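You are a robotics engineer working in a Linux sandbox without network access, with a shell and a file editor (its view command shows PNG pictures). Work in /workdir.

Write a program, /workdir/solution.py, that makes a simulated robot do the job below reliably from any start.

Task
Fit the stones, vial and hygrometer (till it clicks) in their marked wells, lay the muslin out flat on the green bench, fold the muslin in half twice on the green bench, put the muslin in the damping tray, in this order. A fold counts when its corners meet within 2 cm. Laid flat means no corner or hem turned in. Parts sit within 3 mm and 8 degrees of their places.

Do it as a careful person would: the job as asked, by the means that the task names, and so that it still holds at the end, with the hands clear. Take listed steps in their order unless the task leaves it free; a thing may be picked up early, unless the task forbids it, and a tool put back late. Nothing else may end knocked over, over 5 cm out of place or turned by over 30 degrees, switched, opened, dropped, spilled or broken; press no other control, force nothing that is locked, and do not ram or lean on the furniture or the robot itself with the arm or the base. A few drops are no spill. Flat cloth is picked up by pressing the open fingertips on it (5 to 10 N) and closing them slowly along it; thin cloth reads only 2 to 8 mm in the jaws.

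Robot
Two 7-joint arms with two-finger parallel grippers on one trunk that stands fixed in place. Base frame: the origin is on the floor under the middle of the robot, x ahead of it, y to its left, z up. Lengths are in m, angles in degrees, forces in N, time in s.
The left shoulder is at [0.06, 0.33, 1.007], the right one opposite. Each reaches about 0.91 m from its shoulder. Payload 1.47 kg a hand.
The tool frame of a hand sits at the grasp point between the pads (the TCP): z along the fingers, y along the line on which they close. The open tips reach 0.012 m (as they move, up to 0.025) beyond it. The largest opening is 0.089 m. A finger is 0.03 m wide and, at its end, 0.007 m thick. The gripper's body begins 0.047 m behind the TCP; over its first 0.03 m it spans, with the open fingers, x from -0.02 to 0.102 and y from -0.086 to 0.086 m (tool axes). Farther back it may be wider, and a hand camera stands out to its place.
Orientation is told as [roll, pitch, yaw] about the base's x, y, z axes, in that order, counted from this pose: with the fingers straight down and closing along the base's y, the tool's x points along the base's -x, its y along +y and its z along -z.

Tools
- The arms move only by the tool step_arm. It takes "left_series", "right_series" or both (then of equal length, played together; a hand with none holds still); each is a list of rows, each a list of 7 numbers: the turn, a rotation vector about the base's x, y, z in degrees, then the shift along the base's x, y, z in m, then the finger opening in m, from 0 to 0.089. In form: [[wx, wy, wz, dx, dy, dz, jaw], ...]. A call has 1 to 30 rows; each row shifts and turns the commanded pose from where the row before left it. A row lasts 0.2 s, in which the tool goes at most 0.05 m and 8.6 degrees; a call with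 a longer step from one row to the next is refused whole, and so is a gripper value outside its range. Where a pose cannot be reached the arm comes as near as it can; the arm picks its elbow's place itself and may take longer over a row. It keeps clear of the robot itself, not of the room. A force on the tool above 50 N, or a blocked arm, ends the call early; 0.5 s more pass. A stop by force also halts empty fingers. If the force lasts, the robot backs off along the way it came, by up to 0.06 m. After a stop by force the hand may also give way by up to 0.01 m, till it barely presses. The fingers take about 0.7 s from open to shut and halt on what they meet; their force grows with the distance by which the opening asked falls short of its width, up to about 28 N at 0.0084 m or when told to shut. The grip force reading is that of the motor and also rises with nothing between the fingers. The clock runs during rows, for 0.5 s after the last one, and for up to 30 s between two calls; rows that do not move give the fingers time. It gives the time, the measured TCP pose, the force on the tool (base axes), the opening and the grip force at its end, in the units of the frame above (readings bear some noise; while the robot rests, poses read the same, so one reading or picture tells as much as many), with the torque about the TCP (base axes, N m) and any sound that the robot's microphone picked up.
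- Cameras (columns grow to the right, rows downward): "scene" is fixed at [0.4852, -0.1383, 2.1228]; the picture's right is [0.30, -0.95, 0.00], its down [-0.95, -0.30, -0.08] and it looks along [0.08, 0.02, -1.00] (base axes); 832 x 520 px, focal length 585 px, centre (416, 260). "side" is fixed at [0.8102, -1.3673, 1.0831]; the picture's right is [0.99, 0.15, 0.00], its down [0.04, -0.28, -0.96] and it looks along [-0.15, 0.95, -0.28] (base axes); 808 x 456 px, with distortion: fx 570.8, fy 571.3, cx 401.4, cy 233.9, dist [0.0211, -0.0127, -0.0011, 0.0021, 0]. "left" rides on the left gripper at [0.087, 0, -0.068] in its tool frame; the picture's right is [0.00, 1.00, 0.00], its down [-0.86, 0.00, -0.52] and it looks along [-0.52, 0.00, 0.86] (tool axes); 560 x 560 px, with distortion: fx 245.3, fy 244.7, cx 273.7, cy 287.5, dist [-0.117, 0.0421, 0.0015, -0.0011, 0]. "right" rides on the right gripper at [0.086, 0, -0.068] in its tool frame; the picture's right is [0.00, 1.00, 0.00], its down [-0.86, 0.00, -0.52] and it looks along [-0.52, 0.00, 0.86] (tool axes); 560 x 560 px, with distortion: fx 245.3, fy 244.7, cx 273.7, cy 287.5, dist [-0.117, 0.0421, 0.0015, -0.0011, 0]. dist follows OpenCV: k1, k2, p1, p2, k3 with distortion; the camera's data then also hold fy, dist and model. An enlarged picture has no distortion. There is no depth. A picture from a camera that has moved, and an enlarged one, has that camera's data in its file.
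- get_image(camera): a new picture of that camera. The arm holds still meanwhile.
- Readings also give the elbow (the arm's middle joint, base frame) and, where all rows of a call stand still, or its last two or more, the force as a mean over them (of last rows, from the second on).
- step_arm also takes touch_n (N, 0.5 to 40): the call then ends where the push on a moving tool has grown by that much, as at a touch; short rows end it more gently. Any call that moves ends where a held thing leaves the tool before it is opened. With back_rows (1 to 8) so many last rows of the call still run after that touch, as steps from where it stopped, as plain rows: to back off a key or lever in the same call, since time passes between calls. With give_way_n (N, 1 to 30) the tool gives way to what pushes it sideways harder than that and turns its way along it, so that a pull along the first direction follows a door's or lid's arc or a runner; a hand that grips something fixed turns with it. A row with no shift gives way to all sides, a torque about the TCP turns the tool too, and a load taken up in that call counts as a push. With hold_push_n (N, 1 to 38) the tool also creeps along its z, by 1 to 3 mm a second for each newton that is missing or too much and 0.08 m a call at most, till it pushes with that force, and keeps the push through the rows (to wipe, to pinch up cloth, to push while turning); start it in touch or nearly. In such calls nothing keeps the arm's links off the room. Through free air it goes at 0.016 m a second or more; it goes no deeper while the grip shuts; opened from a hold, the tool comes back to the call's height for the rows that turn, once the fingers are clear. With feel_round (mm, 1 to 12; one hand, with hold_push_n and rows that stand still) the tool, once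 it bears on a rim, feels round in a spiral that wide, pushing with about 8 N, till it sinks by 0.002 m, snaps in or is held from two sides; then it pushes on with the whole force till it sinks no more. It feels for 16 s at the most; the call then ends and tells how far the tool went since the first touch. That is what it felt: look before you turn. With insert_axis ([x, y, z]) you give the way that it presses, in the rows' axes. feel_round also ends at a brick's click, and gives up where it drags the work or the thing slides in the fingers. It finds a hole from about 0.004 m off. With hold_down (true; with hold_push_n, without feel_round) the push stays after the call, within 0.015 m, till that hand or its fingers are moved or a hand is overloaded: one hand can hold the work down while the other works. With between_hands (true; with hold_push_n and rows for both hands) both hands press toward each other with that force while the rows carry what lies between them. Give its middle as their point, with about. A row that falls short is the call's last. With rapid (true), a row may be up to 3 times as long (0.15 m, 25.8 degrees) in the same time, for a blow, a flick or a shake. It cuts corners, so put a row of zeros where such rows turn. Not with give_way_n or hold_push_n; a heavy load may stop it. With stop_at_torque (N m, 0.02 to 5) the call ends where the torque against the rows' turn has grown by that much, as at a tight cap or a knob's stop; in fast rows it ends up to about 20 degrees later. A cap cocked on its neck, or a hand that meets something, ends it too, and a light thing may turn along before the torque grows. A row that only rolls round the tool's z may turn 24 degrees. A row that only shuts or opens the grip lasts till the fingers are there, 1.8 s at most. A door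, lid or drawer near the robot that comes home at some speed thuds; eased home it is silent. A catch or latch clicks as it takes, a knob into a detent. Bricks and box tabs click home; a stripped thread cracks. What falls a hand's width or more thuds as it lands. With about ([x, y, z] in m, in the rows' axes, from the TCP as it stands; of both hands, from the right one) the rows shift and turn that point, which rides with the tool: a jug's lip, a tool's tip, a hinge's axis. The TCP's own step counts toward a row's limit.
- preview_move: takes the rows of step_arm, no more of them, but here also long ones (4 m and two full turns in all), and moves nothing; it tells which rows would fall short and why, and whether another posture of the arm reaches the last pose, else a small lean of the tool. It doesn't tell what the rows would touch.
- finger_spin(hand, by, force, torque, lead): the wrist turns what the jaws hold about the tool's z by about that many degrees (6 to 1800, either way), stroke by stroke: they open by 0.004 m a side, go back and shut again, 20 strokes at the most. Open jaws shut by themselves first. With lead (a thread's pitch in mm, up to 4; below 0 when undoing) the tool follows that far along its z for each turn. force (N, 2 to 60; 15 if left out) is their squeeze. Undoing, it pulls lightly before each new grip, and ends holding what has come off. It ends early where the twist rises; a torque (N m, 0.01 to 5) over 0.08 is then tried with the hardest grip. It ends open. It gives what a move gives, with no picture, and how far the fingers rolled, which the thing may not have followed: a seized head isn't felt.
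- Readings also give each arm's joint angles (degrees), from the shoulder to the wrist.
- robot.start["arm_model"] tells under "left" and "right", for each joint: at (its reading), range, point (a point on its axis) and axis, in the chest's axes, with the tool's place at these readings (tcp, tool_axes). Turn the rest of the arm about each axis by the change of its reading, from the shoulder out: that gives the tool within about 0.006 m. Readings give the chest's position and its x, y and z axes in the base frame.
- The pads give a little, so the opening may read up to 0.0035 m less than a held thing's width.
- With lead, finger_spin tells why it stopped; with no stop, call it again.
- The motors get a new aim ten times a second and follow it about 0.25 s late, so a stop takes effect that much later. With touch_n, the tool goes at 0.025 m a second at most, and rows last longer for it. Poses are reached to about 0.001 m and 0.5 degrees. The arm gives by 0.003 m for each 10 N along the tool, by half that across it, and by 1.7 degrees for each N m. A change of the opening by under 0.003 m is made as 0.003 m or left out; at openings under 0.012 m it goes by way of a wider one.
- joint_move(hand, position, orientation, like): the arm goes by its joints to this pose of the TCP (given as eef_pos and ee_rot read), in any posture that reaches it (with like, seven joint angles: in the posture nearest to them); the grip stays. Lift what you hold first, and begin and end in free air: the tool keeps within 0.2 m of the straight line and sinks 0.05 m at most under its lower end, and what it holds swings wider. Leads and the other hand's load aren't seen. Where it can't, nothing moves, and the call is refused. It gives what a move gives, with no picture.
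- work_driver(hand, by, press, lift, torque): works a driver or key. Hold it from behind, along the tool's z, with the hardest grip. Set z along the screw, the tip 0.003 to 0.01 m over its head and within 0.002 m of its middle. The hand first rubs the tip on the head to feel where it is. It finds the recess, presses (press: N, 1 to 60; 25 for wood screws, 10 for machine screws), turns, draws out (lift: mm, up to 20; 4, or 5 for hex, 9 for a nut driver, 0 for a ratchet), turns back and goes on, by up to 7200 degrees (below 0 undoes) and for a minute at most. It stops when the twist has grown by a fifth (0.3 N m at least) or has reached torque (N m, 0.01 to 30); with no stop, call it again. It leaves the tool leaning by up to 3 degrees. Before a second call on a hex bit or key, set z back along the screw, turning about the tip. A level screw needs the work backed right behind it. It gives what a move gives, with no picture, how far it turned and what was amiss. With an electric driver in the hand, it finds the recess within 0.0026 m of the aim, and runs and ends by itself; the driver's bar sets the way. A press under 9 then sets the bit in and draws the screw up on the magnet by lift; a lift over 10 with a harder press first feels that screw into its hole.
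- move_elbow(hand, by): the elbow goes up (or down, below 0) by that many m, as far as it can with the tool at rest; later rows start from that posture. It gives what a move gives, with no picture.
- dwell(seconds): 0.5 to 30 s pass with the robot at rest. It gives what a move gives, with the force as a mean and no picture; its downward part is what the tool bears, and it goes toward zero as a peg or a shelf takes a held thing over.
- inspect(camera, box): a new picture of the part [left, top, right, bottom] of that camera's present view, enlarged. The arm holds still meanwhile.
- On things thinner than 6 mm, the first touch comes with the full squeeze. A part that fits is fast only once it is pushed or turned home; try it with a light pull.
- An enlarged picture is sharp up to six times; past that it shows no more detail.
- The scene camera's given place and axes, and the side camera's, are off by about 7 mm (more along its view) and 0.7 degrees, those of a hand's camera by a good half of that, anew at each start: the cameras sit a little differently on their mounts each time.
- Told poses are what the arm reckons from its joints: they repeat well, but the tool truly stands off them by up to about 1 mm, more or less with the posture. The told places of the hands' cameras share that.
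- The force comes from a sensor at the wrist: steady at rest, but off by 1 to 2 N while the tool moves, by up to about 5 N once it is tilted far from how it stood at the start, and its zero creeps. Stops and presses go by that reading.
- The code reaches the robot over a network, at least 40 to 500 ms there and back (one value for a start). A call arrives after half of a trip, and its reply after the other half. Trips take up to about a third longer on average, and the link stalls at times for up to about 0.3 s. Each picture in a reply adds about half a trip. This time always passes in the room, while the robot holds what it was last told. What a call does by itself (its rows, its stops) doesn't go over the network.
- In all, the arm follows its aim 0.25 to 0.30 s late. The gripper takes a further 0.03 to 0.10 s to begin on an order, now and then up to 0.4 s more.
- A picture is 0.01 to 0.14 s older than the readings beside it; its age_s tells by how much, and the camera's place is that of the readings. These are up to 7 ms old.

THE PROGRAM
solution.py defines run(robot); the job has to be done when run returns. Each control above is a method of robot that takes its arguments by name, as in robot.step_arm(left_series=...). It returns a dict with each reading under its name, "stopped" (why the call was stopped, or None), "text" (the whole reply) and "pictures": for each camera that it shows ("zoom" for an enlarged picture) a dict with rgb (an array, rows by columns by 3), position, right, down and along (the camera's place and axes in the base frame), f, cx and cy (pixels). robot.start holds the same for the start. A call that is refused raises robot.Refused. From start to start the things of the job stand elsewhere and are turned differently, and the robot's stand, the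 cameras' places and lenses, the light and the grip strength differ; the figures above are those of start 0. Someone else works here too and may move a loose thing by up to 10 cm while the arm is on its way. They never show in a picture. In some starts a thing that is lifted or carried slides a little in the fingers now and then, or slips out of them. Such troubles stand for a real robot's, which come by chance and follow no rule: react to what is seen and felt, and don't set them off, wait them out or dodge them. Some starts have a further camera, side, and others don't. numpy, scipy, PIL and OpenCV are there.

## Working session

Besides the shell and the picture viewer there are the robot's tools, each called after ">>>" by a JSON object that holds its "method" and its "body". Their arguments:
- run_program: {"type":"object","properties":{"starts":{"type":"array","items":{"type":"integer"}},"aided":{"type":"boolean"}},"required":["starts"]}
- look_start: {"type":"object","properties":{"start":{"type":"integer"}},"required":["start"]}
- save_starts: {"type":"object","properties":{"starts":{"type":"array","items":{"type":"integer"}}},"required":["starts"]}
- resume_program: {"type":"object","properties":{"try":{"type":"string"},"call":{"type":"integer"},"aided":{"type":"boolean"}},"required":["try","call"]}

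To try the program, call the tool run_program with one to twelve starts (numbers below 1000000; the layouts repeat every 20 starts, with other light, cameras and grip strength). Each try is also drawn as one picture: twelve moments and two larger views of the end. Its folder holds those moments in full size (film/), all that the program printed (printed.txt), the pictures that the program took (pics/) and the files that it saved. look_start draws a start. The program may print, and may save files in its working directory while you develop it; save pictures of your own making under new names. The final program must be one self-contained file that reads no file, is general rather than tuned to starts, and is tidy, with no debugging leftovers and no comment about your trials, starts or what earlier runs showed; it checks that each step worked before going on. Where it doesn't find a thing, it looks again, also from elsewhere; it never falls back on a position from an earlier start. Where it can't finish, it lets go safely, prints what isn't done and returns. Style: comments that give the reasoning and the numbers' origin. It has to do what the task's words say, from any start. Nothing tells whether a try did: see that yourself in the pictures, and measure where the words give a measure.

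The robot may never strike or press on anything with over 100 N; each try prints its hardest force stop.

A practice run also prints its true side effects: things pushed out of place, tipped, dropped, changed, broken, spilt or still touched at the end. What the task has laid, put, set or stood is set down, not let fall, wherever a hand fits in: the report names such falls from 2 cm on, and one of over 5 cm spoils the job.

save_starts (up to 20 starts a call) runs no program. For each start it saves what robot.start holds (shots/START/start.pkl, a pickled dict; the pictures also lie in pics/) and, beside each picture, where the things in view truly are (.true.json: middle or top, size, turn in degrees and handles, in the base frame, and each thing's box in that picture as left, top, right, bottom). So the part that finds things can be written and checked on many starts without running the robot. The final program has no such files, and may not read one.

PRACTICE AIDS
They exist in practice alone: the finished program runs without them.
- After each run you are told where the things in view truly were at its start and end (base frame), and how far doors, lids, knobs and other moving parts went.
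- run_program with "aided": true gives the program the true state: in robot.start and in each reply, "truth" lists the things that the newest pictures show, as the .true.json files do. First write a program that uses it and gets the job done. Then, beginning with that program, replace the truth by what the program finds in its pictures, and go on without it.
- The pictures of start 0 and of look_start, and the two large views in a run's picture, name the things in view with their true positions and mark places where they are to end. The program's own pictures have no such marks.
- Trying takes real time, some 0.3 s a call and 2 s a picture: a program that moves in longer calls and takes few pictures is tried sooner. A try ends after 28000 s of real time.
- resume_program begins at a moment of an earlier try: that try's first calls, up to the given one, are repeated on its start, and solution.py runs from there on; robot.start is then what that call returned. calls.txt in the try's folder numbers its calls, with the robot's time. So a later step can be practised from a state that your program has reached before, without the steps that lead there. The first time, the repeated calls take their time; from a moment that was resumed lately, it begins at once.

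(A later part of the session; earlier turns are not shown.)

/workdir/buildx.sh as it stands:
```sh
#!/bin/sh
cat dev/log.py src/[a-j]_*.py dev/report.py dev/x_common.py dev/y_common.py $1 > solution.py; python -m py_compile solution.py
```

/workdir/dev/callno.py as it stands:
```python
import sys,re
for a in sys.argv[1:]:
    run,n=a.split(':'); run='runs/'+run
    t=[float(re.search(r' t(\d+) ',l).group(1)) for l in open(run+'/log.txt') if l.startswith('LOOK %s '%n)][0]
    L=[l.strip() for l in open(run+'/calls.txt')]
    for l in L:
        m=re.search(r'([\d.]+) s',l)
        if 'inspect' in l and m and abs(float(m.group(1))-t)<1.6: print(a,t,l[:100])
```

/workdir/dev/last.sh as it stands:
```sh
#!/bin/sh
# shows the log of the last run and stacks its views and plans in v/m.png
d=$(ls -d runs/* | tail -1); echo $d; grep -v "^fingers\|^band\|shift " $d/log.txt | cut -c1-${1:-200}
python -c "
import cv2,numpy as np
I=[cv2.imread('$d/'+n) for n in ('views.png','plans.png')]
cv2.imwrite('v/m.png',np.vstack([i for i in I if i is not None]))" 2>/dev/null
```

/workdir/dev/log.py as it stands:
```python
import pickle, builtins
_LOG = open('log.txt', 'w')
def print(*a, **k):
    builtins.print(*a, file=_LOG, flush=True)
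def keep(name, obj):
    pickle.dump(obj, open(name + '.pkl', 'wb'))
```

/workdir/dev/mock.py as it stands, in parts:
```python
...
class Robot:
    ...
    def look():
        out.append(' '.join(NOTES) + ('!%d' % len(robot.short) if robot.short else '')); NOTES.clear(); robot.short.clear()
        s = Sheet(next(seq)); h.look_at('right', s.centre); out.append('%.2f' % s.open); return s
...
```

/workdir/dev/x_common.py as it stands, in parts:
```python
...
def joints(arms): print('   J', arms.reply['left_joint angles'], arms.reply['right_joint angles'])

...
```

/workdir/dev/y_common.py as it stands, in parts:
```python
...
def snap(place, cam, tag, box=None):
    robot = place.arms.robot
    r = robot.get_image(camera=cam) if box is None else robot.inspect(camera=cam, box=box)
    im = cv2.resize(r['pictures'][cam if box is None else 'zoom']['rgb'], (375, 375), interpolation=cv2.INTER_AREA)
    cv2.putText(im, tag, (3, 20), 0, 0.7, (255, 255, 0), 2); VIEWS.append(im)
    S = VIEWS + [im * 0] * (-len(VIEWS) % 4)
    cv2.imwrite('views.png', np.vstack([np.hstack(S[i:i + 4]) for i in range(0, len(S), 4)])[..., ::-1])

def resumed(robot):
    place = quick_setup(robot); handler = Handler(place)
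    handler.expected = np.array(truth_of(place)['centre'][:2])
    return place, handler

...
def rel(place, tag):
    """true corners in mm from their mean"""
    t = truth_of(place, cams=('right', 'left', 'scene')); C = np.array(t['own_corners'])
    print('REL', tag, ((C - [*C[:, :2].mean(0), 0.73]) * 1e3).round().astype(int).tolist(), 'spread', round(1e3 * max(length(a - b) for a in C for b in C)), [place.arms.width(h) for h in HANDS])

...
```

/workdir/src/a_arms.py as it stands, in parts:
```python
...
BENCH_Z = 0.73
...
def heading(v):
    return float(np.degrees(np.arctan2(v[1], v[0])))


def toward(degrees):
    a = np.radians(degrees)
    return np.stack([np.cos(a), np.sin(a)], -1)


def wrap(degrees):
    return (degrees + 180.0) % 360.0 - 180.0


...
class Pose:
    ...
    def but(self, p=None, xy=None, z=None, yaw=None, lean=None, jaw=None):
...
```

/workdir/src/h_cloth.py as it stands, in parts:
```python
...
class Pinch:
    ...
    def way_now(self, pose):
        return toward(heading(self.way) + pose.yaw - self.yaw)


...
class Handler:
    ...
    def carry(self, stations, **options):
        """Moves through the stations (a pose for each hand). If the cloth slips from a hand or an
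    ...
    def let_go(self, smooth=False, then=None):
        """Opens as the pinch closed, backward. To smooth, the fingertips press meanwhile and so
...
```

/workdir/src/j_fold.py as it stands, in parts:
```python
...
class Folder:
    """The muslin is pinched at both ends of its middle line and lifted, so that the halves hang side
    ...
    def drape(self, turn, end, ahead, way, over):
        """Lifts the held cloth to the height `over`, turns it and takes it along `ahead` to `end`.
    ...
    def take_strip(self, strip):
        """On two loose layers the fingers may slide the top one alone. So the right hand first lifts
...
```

View /workdir/v/m.png

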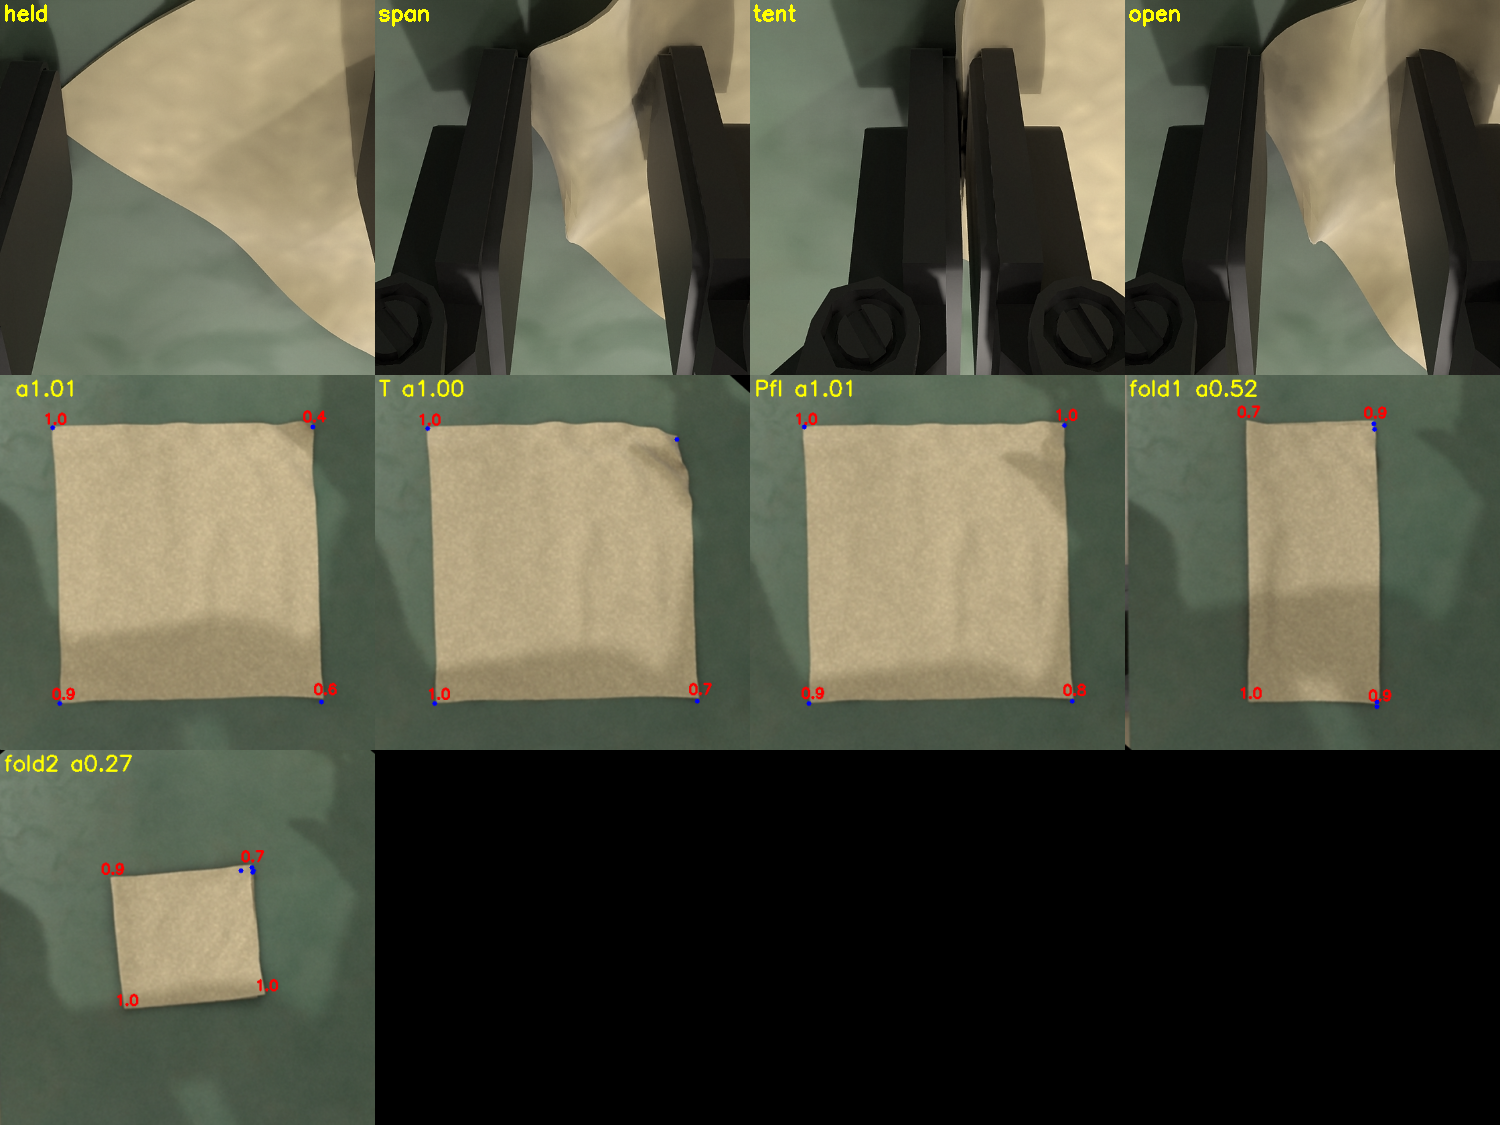

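```bash
cd /workdir; python dev/callno.py 044_start329:4 2>&1 | tail -1; grep -n "" runs/044_start329/calls.txt | awk '$2>660 && $2<676'; cat > dev/z4.py <<'EOF'

def run(robot):
    import traceback
    try:
        place, handler = resumed(robot)
        arms = place.arms; folder = Folder(handler); strip = handler.look(); rel(place, 'strip')
        hanging = folder.take_strip(strip); touch = BENCH_Z + hanging; cmd = arms.cmd
        ahead = np.array([-1.0, 0]); B = BENCH_Z
        V = [('base', 0.39, [(0.33, touch + 0.01, 0), (0.15, touch - 0.02, 0), (0.035, B + 0.05, 25), (0, B + 0.034, 25)]),
             ('lean45', 0.45, [(0.29, touch + 0.01, 0), (0.15, touch - 0.02, 0), (0.05, B + 0.06, 45), (0, B + 0.048, 45)]),
             ('steep+drag', 0.39, [(0.33, touch + 0.01, 0), (0.25, touch - 0.02, 0), (0.13, B + 0.05, 25), (0.1, B + 0.034, 25), (0, B + 0.034, 25)]),
             ('lean45 drag', 0.45, [(0.29, touch + 0.01, 0), (0.21, touch - 0.02, 0), (0.1, B + 0.06, 45), (0.07, B + 0.046, 45), (0, B + 0.046, 45)]),
             ('base', 0.39, [(0.33, touch + 0.01, 0), (0.15, touch - 0.02, 0), (0.035, B + 0.05, 25), (0, B + 0.034, 25)])]
        for k, (tag, x, way) in enumerate(V):
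            turn = wrap(90 - heading(cmd['left'].xy - cmd['right'].xy))
            ok = folder.drape(turn, np.array([x, handler.middle]), ahead, way, touch + 0.045)
            rel(place, tag); joints(arms); snap(place, 'left', tag, [130, 130, 430, 430])
            if not ok: return
            for p in handler.holding:
                p.lean = np.array(p.lean) @ toward(np.array([turn, turn + 90]))
            if k < len(V) - 1:
                handler.carry([{p.hand: cmd[p.hand].but(xy=cmd[p.hand].xy + [0.12, 0], z=touch + 0.03, lean=p.lean) for p in handler.holding}], step=0.03)
        for pinch in handler.holding:
            pinch.draw, pinch.way = True, pinch.way * np.sign(pinch.way_now(cmd[pinch.hand]) @ ahead)
        handler.let_go(); rel(place, 'let go')
        handler.expected = np.array([0.48, handler.middle]); handler.look()
    except Exception:
        print(traceback.format_exc())
EOF
./buildx.sh dev/z4.py
```

```text
044_start329:4 670.0 395 670.2 s inspect
392:392 662.8 s step_arm
393:393 667.6 s joint_move
394:394 670.1 s joint_move
395:395 670.2 s inspect
396:396 673.6 s step_arm
397:397 673.7 s inspect
398:398 675.3 s step_arm
```

>>> {"method": "resume_program", "body": {"try": "044_start329", "call": 395, "aided": true}}

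```text
start 329: the program ran to its end; ended at 785 s after 54 calls; force stops 0; side effects: none; picture: runs/045_start329/film.png
truly, at the start (base frame, m): damping tray middle [0.467, -0.307, 0.745], turned 57.0 degrees; clay stone middle [0.531, -0.412, 0.749], turned -123.0 degrees; clay stone middle [0.473, -0.375, 0.749], turned -123.0 degrees; clay stone middle [0.416, -0.339, 0.749], turned -123.0 degrees; water vial middle [0.497, -0.26, 0.774], turned -123.0 degrees; hygrometer middle [0.581, -0.314, 0.748], turned 57.0 degrees; muslin middle [0.578, 0.359, 0.75], its own corners [[0.61, 0.372, 0.731], [0.69, 0.347, 0.747], [0.519, 0.392, 0.748], [0.473, 0.418, 0.731]], 20% lying open; green bench top [0.63, -0.13, 0.73], turned -90.0 degrees; damper top [0.504, -0.33, 0.737], turned 57.0 degrees
truly, at the end (base frame, m): damping tray middle [0.468, -0.307, 0.745], turned 57.0 degrees; clay stone middle [0.353, -0.243, 0.749], turned -123.0 degrees; clay stone middle [0.329, -0.28, 0.749], turned -118.0 degrees; clay stone middle [0.305, -0.317, 0.749], turned -123.0 degrees; water vial middle [0.376, -0.207, 0.774], turned -133.0 degrees; hygrometer middle [0.405, -0.162, 0.748], turned 53.0 degrees; muslin middle [0.487, 0.135, 0.735], its own corners [[0.565, 0.226, 0.742], [0.616, 0.097, 0.731], [0.565, 0.132, 0.731], [0.523, 0.264, 0.731]], 33% lying open; green bench top [0.63, -0.13, 0.73], turned -90.0 degrees; damper top [0.504, -0.33, 0.737], turned 57.0 degrees
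```

```bash
cd /workdir; dev/last.sh
```

```text
runs/045_start329
LOOK 1  t679 a0.52 0.5 size [170, 168, 355, 362] gaps [1, 3, 5, 0] skew [0, 2, 3, 10] dent 2 z 13 true [12, 13, 347, 350, 357, 360]
REL strip [[0, -178, 13], [3, -175, 1], [-1, 182, 1], [-1, 172, 7]] spread 360 [0.0876, 0.0888]
   widths [0.0024] [[0.395, 0.148]] [181]
   widths [0.0105] [[0.486, 0.149]] [181]
REL base [[-4, 37, 10], [41, -63, 2], [2, -33, 1], [-39, 60, 1]] spread 147 [0.0027, 0.0024]
   J [35.2, 4.3, -11.2, 152.2, 145.2, 6.7, -30.3] [78.7, 28.6, -25.6, 139.9, -3.8, -16.6, -26.9]
REL lean45 [[-3, 35, 14], [50, -62, 10], [2, -40, 1], [-49, 68, 1]] spread 164 [0.0024, 0.0021]
   J [-40.6, 49.5, 57.3, 164.9, 19.0, -66.9, 62.2] [98.6, 47.5, -44.1, 136.0, 11.2, -29.4, -26.4]
REL steep+drag [[-4, 46, 13], [48, -73, 1], [-6, -48, 1], [-39, 76, 1]] spread 173 [0.0027, 0.0024]
   J [-102.5, -6.0, 128.3, 154.1, 138.2, 9.7, -19.6] [76.3, 28.2, -20.8, 140.0, 6.4, -17.1, -36.5]
REL lean45 drag [[-11, 43, 13], [47, -69, 26], [13, -51, 1], [-47, 76, 1]] spread 175 [0.0024, 0.0021]
   J [-109.7, -10.0, 128.9, 153.4, 170.5, 27.5, -56.7] [87.4, 42.6, -28.5, 133.8, 30.1, -32.2, -49.5]
REL base [[-3, 47, 12], [48, -83, 1], [-2, -48, 1], [-44, 84, 1]] spread 191 [0.0027, 0.0024]
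   J [-103.8, -6.2, 130.0, 153.6, 138.6, 9.0, -19.9] [70.6, 27.7, -11.5, 138.9, 23.6, -17.4, -53.1]
REL let go [[-2, 46, 12], [49, -83, 1], [-2, -48, 1], [-44, 84, 1]] spread 191 [0.0636, 0.0492]
   unwind left [-142.3, 34.2, 127.1, 128.9, -27.5, 75.0, -2.5]
   unwind right [156.0, 26.3, -122.3, 107.7, 29.3, 67.7, -20.9]
LOOK 2  t785 a0.34 0.33 size [167, 277, 294, 173] gaps [15, 32, 0, 103] skew [90, 90, 2, 90] dent 36 z 12 true [58, 62, 95, 139, 139, 191]
```

```bash
cd /workdir; ls runs/045_start329/film; tail -56 runs/045_start329/calls.txt | head -30; head -12 runs/045_start329/joints.txt | cut -c1-220; sed -n 13,22p runs/045_start329/joints.txt | cut -c1-220
```

```text
00_565s.png
01_596s.png
02_596s.png
03_631s.png
04_668s.png
05_670s.png
06_670s.png
07_676s.png
08_713s.png
09_751s.png
10_751s.png
11_785s.png
394 670.1 s joint_move
395 670.2 s inspect
396 670.5 s get_image
397 670.7 s get_image
398 670.9 s get_image
399 671.8 s step_arm
400 674.6 s step_arm
401 674.7 s get_image
402 675.1 s get_image
403 675.5 s get_image
404 679.1 s step_arm
405 679.2 s inspect
406 679.6 s get_image
407 683.6 s step_arm
408 683.7 s inspect
409 685.3 s step_arm
410 687.1 s step_arm
411 695.2 s step_arm
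412 697.5 s step_arm
413 698.9 s step_arm
414 701.8 s step_arm
415 703.1 s step_arm
416 712.5 s step_arm
417 713.4 s step_arm
418 720.2 s step_arm
419 722.3 s step_arm
420 726.5 s step_arm
421 726.6 s get_image
422 726.8 s inspect
423 729.5 s step_arm
671.8 [0.4 0.5 1. ] y180 l[-0. -0.] [3, -20, -26, 130, -9, 69, -18]  |  [0.39 0.05 1.13] y229 l[13. 16.] [51, -11, -1, 109, 0, 62, 0]
674.6 [0.42 0.27 1.05] y180 l[0. 0.] [13, -22, -3, 125, -1, 77, 10]  |  [ 0.42 -0.27  1.05] y180 l[0. 0.] [30, -23, -17, 125, -7, 78, 16]
679.1 [0.4 0.5 1. ] y180 l[0. 0.] [1, -20, -25, 130, -9, 69, -19]  |  [0.39 0.05 1.14] y229 l[13. 15.] [47, -11, 2, 107, 0, 64, 0]
683.6 [0.4 0.5 1. ] y180 l[0. 0.] [1, -20, -25, 130, -9, 69, -19]  |  [0.39 0.15 0.82] y181 l[20.  0.] [58, 26, 1, 111, -31, 36, 83]
685.3 [0.4 0.5 1. ] y180 l[0. 0.] [1, -20, -25, 130, -9, 69, -19]  |  [0.39 0.15 0.77] y181 l[20.  0.] [60, 32, -1, 111, -34, 31, 87]
687.1 [0.4 0.5 1. ] y180 l[0. 0.] [1, -20, -25, 130, -9, 69, -19]  |  [0.39 0.15 0.75] y181 l[20.  0.] [60, 33, -1, 111, -35, 29, 88]
695.2 [0.4 0.5 1. ] y180 l[0. 0.] [1, -20, -25, 130, -9, 69, -19]  |  [0.39 0.15 0.76] y181 l[20.  0.] [60, 34, -1, 111, -34, 29, 87]
697.5 [0.4 0.5 1. ] y180 l[0. 0.] [1, -20, -25, 130, -9, 69, -19]  |  [0.39 0.15 0.79] y181 l[20.  0.] [59, 30, 0, 111, -33, 32, 85]
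698.9 [0.4 0.5 1. ] y180 l[0. 0.] [1, -20, -25, 130, -9, 69, -19]  |  [0.36 0.15 0.79] y181 l[20.  0.] [62, 28, 0, 115, -34, 32, 90]
701.8 [0.49 0.15 0.82] y181 l[-15.  -0.] [20, 22, 0, 113, 6, 60, 17]  |  [0.36 0.15 0.79] y181 l[20.  0.] [62, 28, 0, 115, -34, 32, 90]
703.1 [0.49 0.15 0.77] y181 l[-15.  -0.] [20, 27, 1, 114, 6, 53, 17]  |  [0.36 0.15 0.79] y181 l[20.  0.] [62, 28, 0, 115, -34, 32, 90]
712.5 [0.49 0.15 0.77] y181 l[-15.  -0.] [20, 27, 1, 114, 6, 53, 17]  |  [0.36 0.15 0.79] y181 l[20.  0.] [62, 28, 0, 115, -34, 32, 90]
713.4 [0.49 0.15 0.8 ] y181 l[-15.  -0.] [20, 24, 1, 114, 6, 57, 17]  |  [0.36 0.15 0.79] y181 l[20.  0.] [62, 28, 0, 115, -34, 32, 90]
720.2 [0.71 0.22 0.95] y267 l[ -1. -15.] [12, 41, -12, 62, 23, 78, 85]  |  [0.71 0.08 0.95] y267 l[11. 26.] [17, 48, 20, 60, 3, 50, -61]
722.3 [0.72 0.22 0.92] y270 l[  0. -15.] [12, 42, -12, 66, 24, 73, 86]  |  [0.72 0.08 0.92] y270 l[11. 27.] [17, 54, 21, 57, 3, 49, -65]
726.5 [0.39 0.22 0.76] y270 l[ 25. -15.] [35, 4, -11, 152, 145, 7, -30]  |  [0.39 0.08 0.76] y270 l[25. 20.] [79, 29, -26, 140, -4, -17, -27]
729.5 [0.51 0.22 0.94] y270 l[  0. -15.] [14, -1, -5, 124, 18, 56, 88]  |  [0.51 0.08 0.94] y270 l[-0. 20.] [16, 21, 25, 102, 9, 47, -57]
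733.1 [0.74 0.22 0.92] y270 l[  0. -15.] [7, 49, -5, 55, 19, 76, 90]  |  [0.74 0.08 0.92] y270 l[15. 29.] [16, 55, 21, 57, 3, 44, -67]
737.6 [0.45 0.22 0.78] y270 l[ 45. -15.] [-41, 50, 57, 165, 19, -67, 62]  |  [0.45 0.08 0.78] y270 l[45. 20.] [99, 48, -44, 136, 11, -29, -26]
740.2 [0.57 0.22 0.94] y270 l[  0. -15.] [-117, -19, 118, 109, 36, 65, 76]  |  [0.57 0.08 0.94] y270 l[-0. 20.] [18, 30, 20, 88, 8, 52, -59]
743.2 [0.72 0.22 0.92] y270 l[  0. -15.] [-149, -52, 131, 63, 52, 83, 76]  |  [0.72 0.08 0.92] y270 l[11. 27.] [18, 53, 18, 57, 5, 49, -66]
747.4 [0.39 0.22 0.76] y270 l[ 25. -15.] [-102, -6, 128, 154, 138, 10, -20]  |  [0.39 0.08 0.76] y270 l[25. 20.] [76, 28, -21, 140, 6, -17, -36]
```

View /workdir/runs/045_start329/film.png

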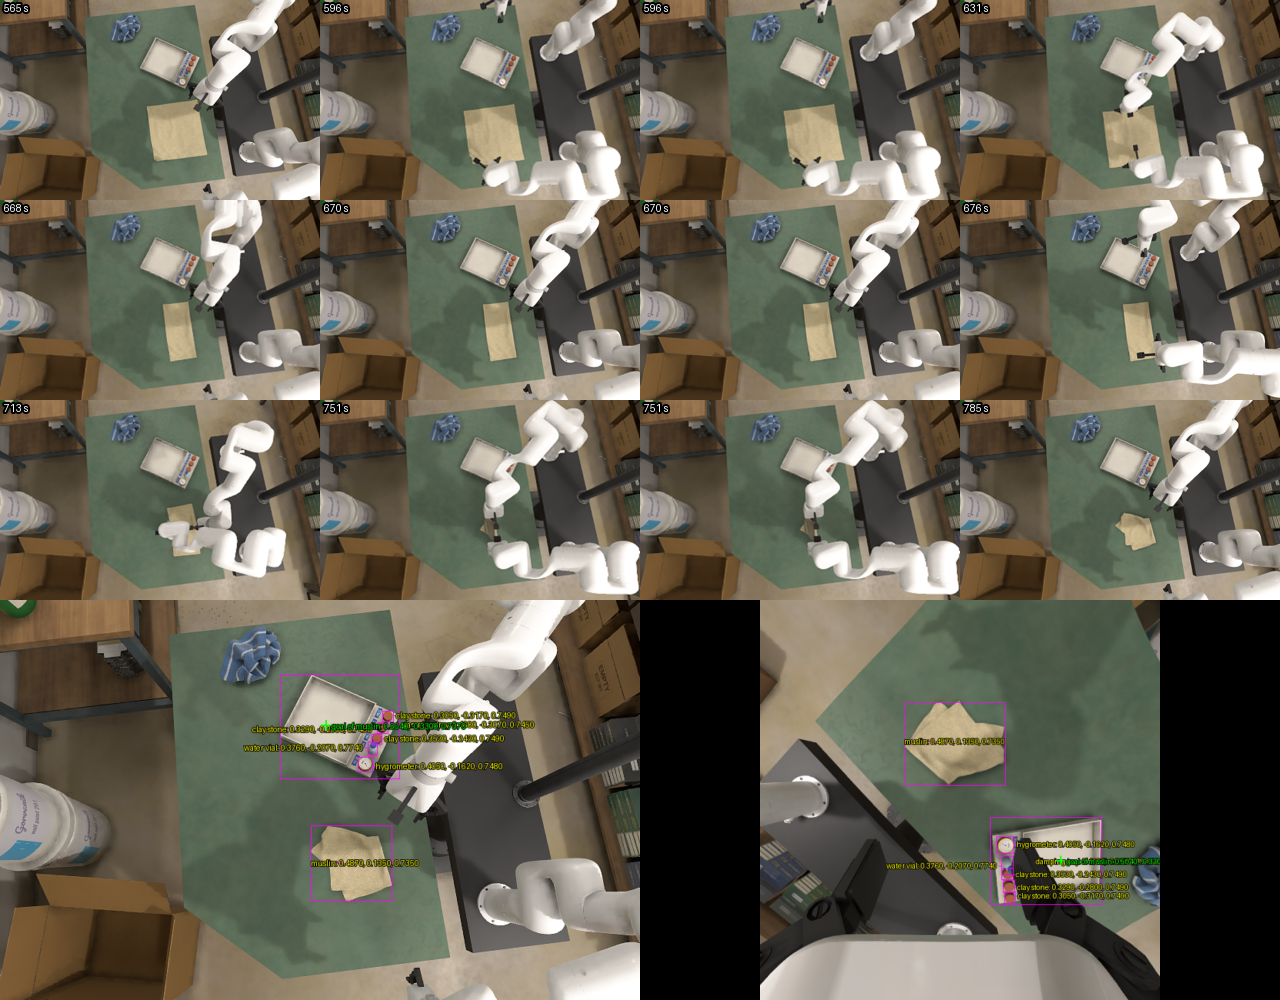

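```bash
cd /workdir; wc -l src/*.py dev/log.py dev/report.py; cat build.sh; cat src/a_arms.py
```

```text
  240 src/a_arms.py
  181 src/b_eyes.py
  139 src/c_tray.py
   43 src/d_parts.py
  100 src/e_bench.py
  168 src/f_fit.py
  115 src/g_sheet.py
  238 src/h_cloth.py
  285 src/i_flatten.py
  170 src/j_fold.py
   41 src/k_run.py
    6 dev/log.py
   33 dev/report.py
 1759 total
#!/bin/sh
cat dev/log.py src/[a-k]_*.py dev/report.py > solution.py; python -m py_compile solution.py
import itertools

import cv2
import numpy as np
from scipy import ndimage, optimize
from scipy.spatial.transform import Rotation

HANDS = ('left', 'right')
SHOULDER = {'left': np.array([0.06, 0.33, 1.007]), 'right': np.array([0.06, -0.33, 1.007])}
OPEN = 0.089
BENCH_Z = 0.73
FINGERS_DOWN = np.diag([-1.0, 1.0, -1.0])      # the tool's axes at roll = pitch = yaw = 0


class Failed(Exception):
    """A step of the job could not be finished."""


# ---------------------------------------------------------------- plane geometry

def unit(v):
    v = np.asarray(v, float)
    return v / max(np.linalg.norm(v), 1e-12)


def length(v):
    return np.linalg.norm(v, axis=-1)


def heading(v):
    return float(np.degrees(np.arctan2(v[1], v[0])))


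def toward(degrees):
    a = np.radians(degrees)
    return np.stack([np.cos(a), np.sin(a)], -1)


def wrap(degrees):
    return (degrees + 180.0) % 360.0 - 180.0


def cross(a, b):
    return a[..., 0] * b[..., 1] - a[..., 1] * b[..., 0]


def left_of(v):
    return np.stack([-v[..., 1], v[..., 0]], -1)


def at_height(xy, z):
    xy = np.asarray(xy, float)
    return np.concatenate([xy, np.broadcast_to(z, xy.shape[:-1])[..., None]], -1)


def other(hand):
    return 'left' if hand == 'right' else 'right'


# ---------------------------------------------------------------- moving the arms

def tip_length(jaw):
    """How far the fingertips reach beyond the TCP: they swing on an arc as they close."""
    return float(np.interp(jaw, [0, 0.015, 0.03, 0.05, 0.07, OPEN],
                           [0.0243, 0.0249, 0.0248, 0.0227, 0.0185, 0.012]))


class Pose:
    """Place of the TCP, yaw, lean and opening. The yaw is not wrapped, so that it also tells
    which way round the wrist turns. The lean points where the fingers point, in degrees."""

    def __init__(self, p, yaw, lean=(0, 0), jaw=0.0):
        self.p, self.yaw = np.array(p, float), float(yaw)
        self.lean, self.jaw = np.array(lean, float), float(jaw)

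    @classmethod
    def from_axes(cls, p, axes, near_yaw, jaw):
        z = axes[:, 2]
        lean = unit(z[:2]) * np.degrees(np.arctan2(length(z[:2]), -z[2]))
        upright = Rotation.from_rotvec([-lean[1], lean[0], 0], degrees=True).as_matrix()
        yaw = heading((upright @ axes @ FINGERS_DOWN)[:, 0])
        return cls(p, near_yaw + wrap(yaw - near_yaw), lean, jaw)

    @property
    def xy(self):
        return self.p[:2]

    @property
    def z(self):
        return self.p[2]

    @property
    def axes(self):
        lean = Rotation.from_rotvec([self.lean[1], -self.lean[0], 0], degrees=True)
        return (lean * Rotation.from_euler('z', self.yaw, degrees=True)).as_matrix() @ FINGERS_DOWN

    def but(self, p=None, xy=None, z=None, yaw=None, lean=None, jaw=None):
        p = np.array(self.p if p is None else p, float)
        if xy is not None:
            p[:2] = xy
        if z is not None:
            p[2] = z
        return Pose(p, self.yaw if yaw is None else yaw, self.lean if lean is None else lean,
                    self.jaw if jaw is None else jaw)

    def mix(self, to, t):
        return Pose(self.p + t * (to.p - self.p), self.yaw + t * (to.yaw - self.yaw),
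                    self.lean + t * (to.lean - self.lean), self.jaw + t * (to.jaw - self.jaw))


def azimuth(hand, p):
    return heading(np.asarray(p)[:2] - SHOULDER[hand][:2])


def spare_reach(hand, pose):
    """By the arm model the wrist lies 0.247 m behind the TCP and 0.076 m toward the shoulder,
    and can get 0.649 m away from the shoulder."""
    z, d = pose.axes[:, 2], pose.p - SHOULDER[hand]
    out = unit([d[0], d[1], 0])
    return 0.649 - length(d - 0.247 * z - 0.076 * unit(out - z * (out @ z)))


def leaned(hand, pose, way=None, most=60):
    """The pose, with the fingers leaning outward just so far that the arm reaches it."""
    way = unit(pose.xy - SHOULDER[hand][:2]) if way is None else np.asarray(way, float)
    for angle in np.arange(0, most + 0.1, 2.5):
        result = pose.but(lean=pose.lean + angle * way)
        if spare_reach(hand, result) >= 0.02:
            break
    return result


class Arms:
    """Turns poses into rows of step_arm and keeps track of what was commanded."""

    def __init__(self, robot):
        self.robot, self.reply, self.heard, self.cmd = robot, robot.start, '', {}
        for hand in HANDS:
            wrist = self.reply[hand + '_joint angles'][6] * (1 if hand == 'left' else -1)
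            place, width = self.reply[hand + '_eef_pos'], self.width(hand)
            self.cmd[hand] = Pose.from_axes(place, self.axes(hand), azimuth(hand, place) + 180 + wrist,
                                            width if width > 0.01 else 0.0)

    def axes(self, hand):
        turn = Rotation.from_euler('xyz', self.reply[hand + '_ee_rot'], degrees=True)
        return turn.as_matrix() @ FINGERS_DOWN

    def pose(self, hand):
        cmd = self.cmd[hand]
        return Pose.from_axes(self.reply[hand + '_eef_pos'], self.axes(hand), cmd.yaw, cmd.jaw)

    def width(self, hand):
        return self.reply[hand + '_width']

    def force(self, hand):
        return np.array(self.reply[hand + '_wrist_force'])

    def wrist_yaw(self, hand, places, yaw, period=180, near=None):
        """Of the yaws that equal this one but for the period, the one nearest to `near` that the
        wrist can hold at all the places. Its stop lies where the yaw equals the arm's azimuth."""
        azimuths = [azimuth(hand, p) for p in np.atleast_2d(places)]
        low, high = max(azimuths) + 12, min(azimuths) + 348
        near = self.cmd[hand].yaw if near is None else near
        options = yaw + period * np.arange(-8, 9)
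        beyond = np.maximum(np.maximum(low - options, options - high), 0)
        return float(np.clip(options[np.argmin(1000 * beyond + abs(options - near))], low, high))

    def play(self, paths, **options):
        """One row for each pose of the paths. Returns why the robot stopped early, or None."""
        for first in range(0, len(next(iter(paths.values()))), 30):
            series = {}
            for hand, path in paths.items():
                rows = series[hand + '_series'] = []
                for pose in path[first:first + 30]:
                    before, self.cmd[hand] = self.cmd[hand], pose
                    turn = Rotation.from_matrix(pose.axes @ before.axes.T).as_rotvec(degrees=True)
                    rows.append([float(v) for v in (*turn, *(pose.p - before.p), np.clip(pose.jaw, 0, OPEN))])
            self.reply = self.robot.step_arm(**series, **options)
            self.heard += self.reply['text']
            extra = [l for l in self.reply['text'].split('\n') if not l.startswith(('time', 'left_', 'right_', 'chest', 'stopped')) and 'joints allow' not in l]  #DEV
            if extra: print('   TEXT', extra)  #DEV
            stopped = self.reply['stopped']
            open('joints.txt', 'a').write('%.1f %s\n' % (self.reply['time'], '  |  '.join('%s y%.0f l%s %s' % (self.cmd[h].p.round(2), self.cmd[h].yaw, self.cmd[h].lean.round(), np.round(self.reply[h + '_joint angles']).astype(int).tolist()) for h in HANDS)))  #DEV
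            push = options.get('hold_push_n', 0)
            lag = max(length(self.pose(hand).p - self.cmd[hand].p) for hand in paths)
            if not stopped and not push and lag > 0.008: print('   lag', self.reply['time'], [(self.pose(h).p - self.cmd[h].p).round(3).tolist() for h in paths])  #DEV
            if not stopped and not push and lag > 0.03:
                stopped = 'the arm fell short'
            if stopped or push:
                for hand in paths:
                    # A pushing tool has crept along its axis, and gives by 0.3 mm a newton.
                    reached = self.pose(hand)
                    self.cmd[hand] = reached.but(p=reached.p + 0.0003 * push * (not stopped) * reached.axes[:, 2])
            if stopped:
                if 'touch_n' not in options or 'force on the tool changed' not in stopped: print('   STOP', self.reply['time'], stopped)  #DEV
                return stopped
        return None

    def go(self, goals, step=0.045, turn=8.0, rest=0, **options):
        """Moves the hands together through their goals (a pose or a list of poses each)."""
        goals = {h: g if isinstance(g, list) else [g] for h, g in goals.items()}
        paths = {h: [self.cmd[h]] for h in goals}
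        for k in range(max(map(len, goals.values()))):
            legs = {h: (paths[h][-1], g[min(k, len(g) - 1)]) for h, g in goals.items()}
            rows = max(max(length(b.p - a.p) / step, (abs(b.yaw - a.yaw) + length(b.lean - a.lean)) / turn, 1)
                       for a, b in legs.values())
            rows = int(np.ceil(rows - 1e-9))
            for h, (a, b) in legs.items():
                paths[h] += [a.mix(b, (i + 1) / rows) for i in range(rows)]
        return self.play({h: path[1:] + [path[-1]] * rest for h, path in paths.items()}, **options)

    def unwind(self, hand):
        """While the upper arm stands upright, joints 1 and 3 can drift against each other toward
        their stops. This turns them back; it needs free air round the hand."""
        pose = self.pose(hand)
        if abs(self.reply[hand + '_joint angles'][2]) > 50 and pose.z > 0.95:
            print('   unwind', hand, self.reply[hand + '_joint angles'])  #DEV
            try:
                self.reply = self.robot.joint_move(hand=hand, position=pose.p.tolist(),
                                                   orientation=list(self.reply[hand + '_ee_rot']),
                                                   like=[azimuth(hand, pose.p), 0, 0, 110, 0, 75, 0])
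            except self.robot.Refused:
                print('   REFUSED')  #DEV
                return
            self.cmd[hand] = self.pose(hand)

    def point(self, hand, in_tool):
        """Where a point that rides with the tool is now."""
        return self.pose(hand).p + self.axes(hand) @ in_tool

    def settle(self, hand, xy, in_tool=np.zeros(3)):
        """Brings that point over xy, taking out the millimetre or so by which the arm misses a pose."""
        for _ in range(3):
            miss = xy - self.point(hand, in_tool)[:2]
            if length(miss) > 0.00025:
                self.go({hand: self.cmd[hand].but(xy=self.cmd[hand].xy + miss)})

    def touch_down(self, hand, lowest, force=3, step=0.004):
        """Lowers the hand till it feels something. Returns whether it did."""
        return bool(self.go({hand: self.cmd[hand].but(z=lowest)}, step=step, touch_n=force))
```

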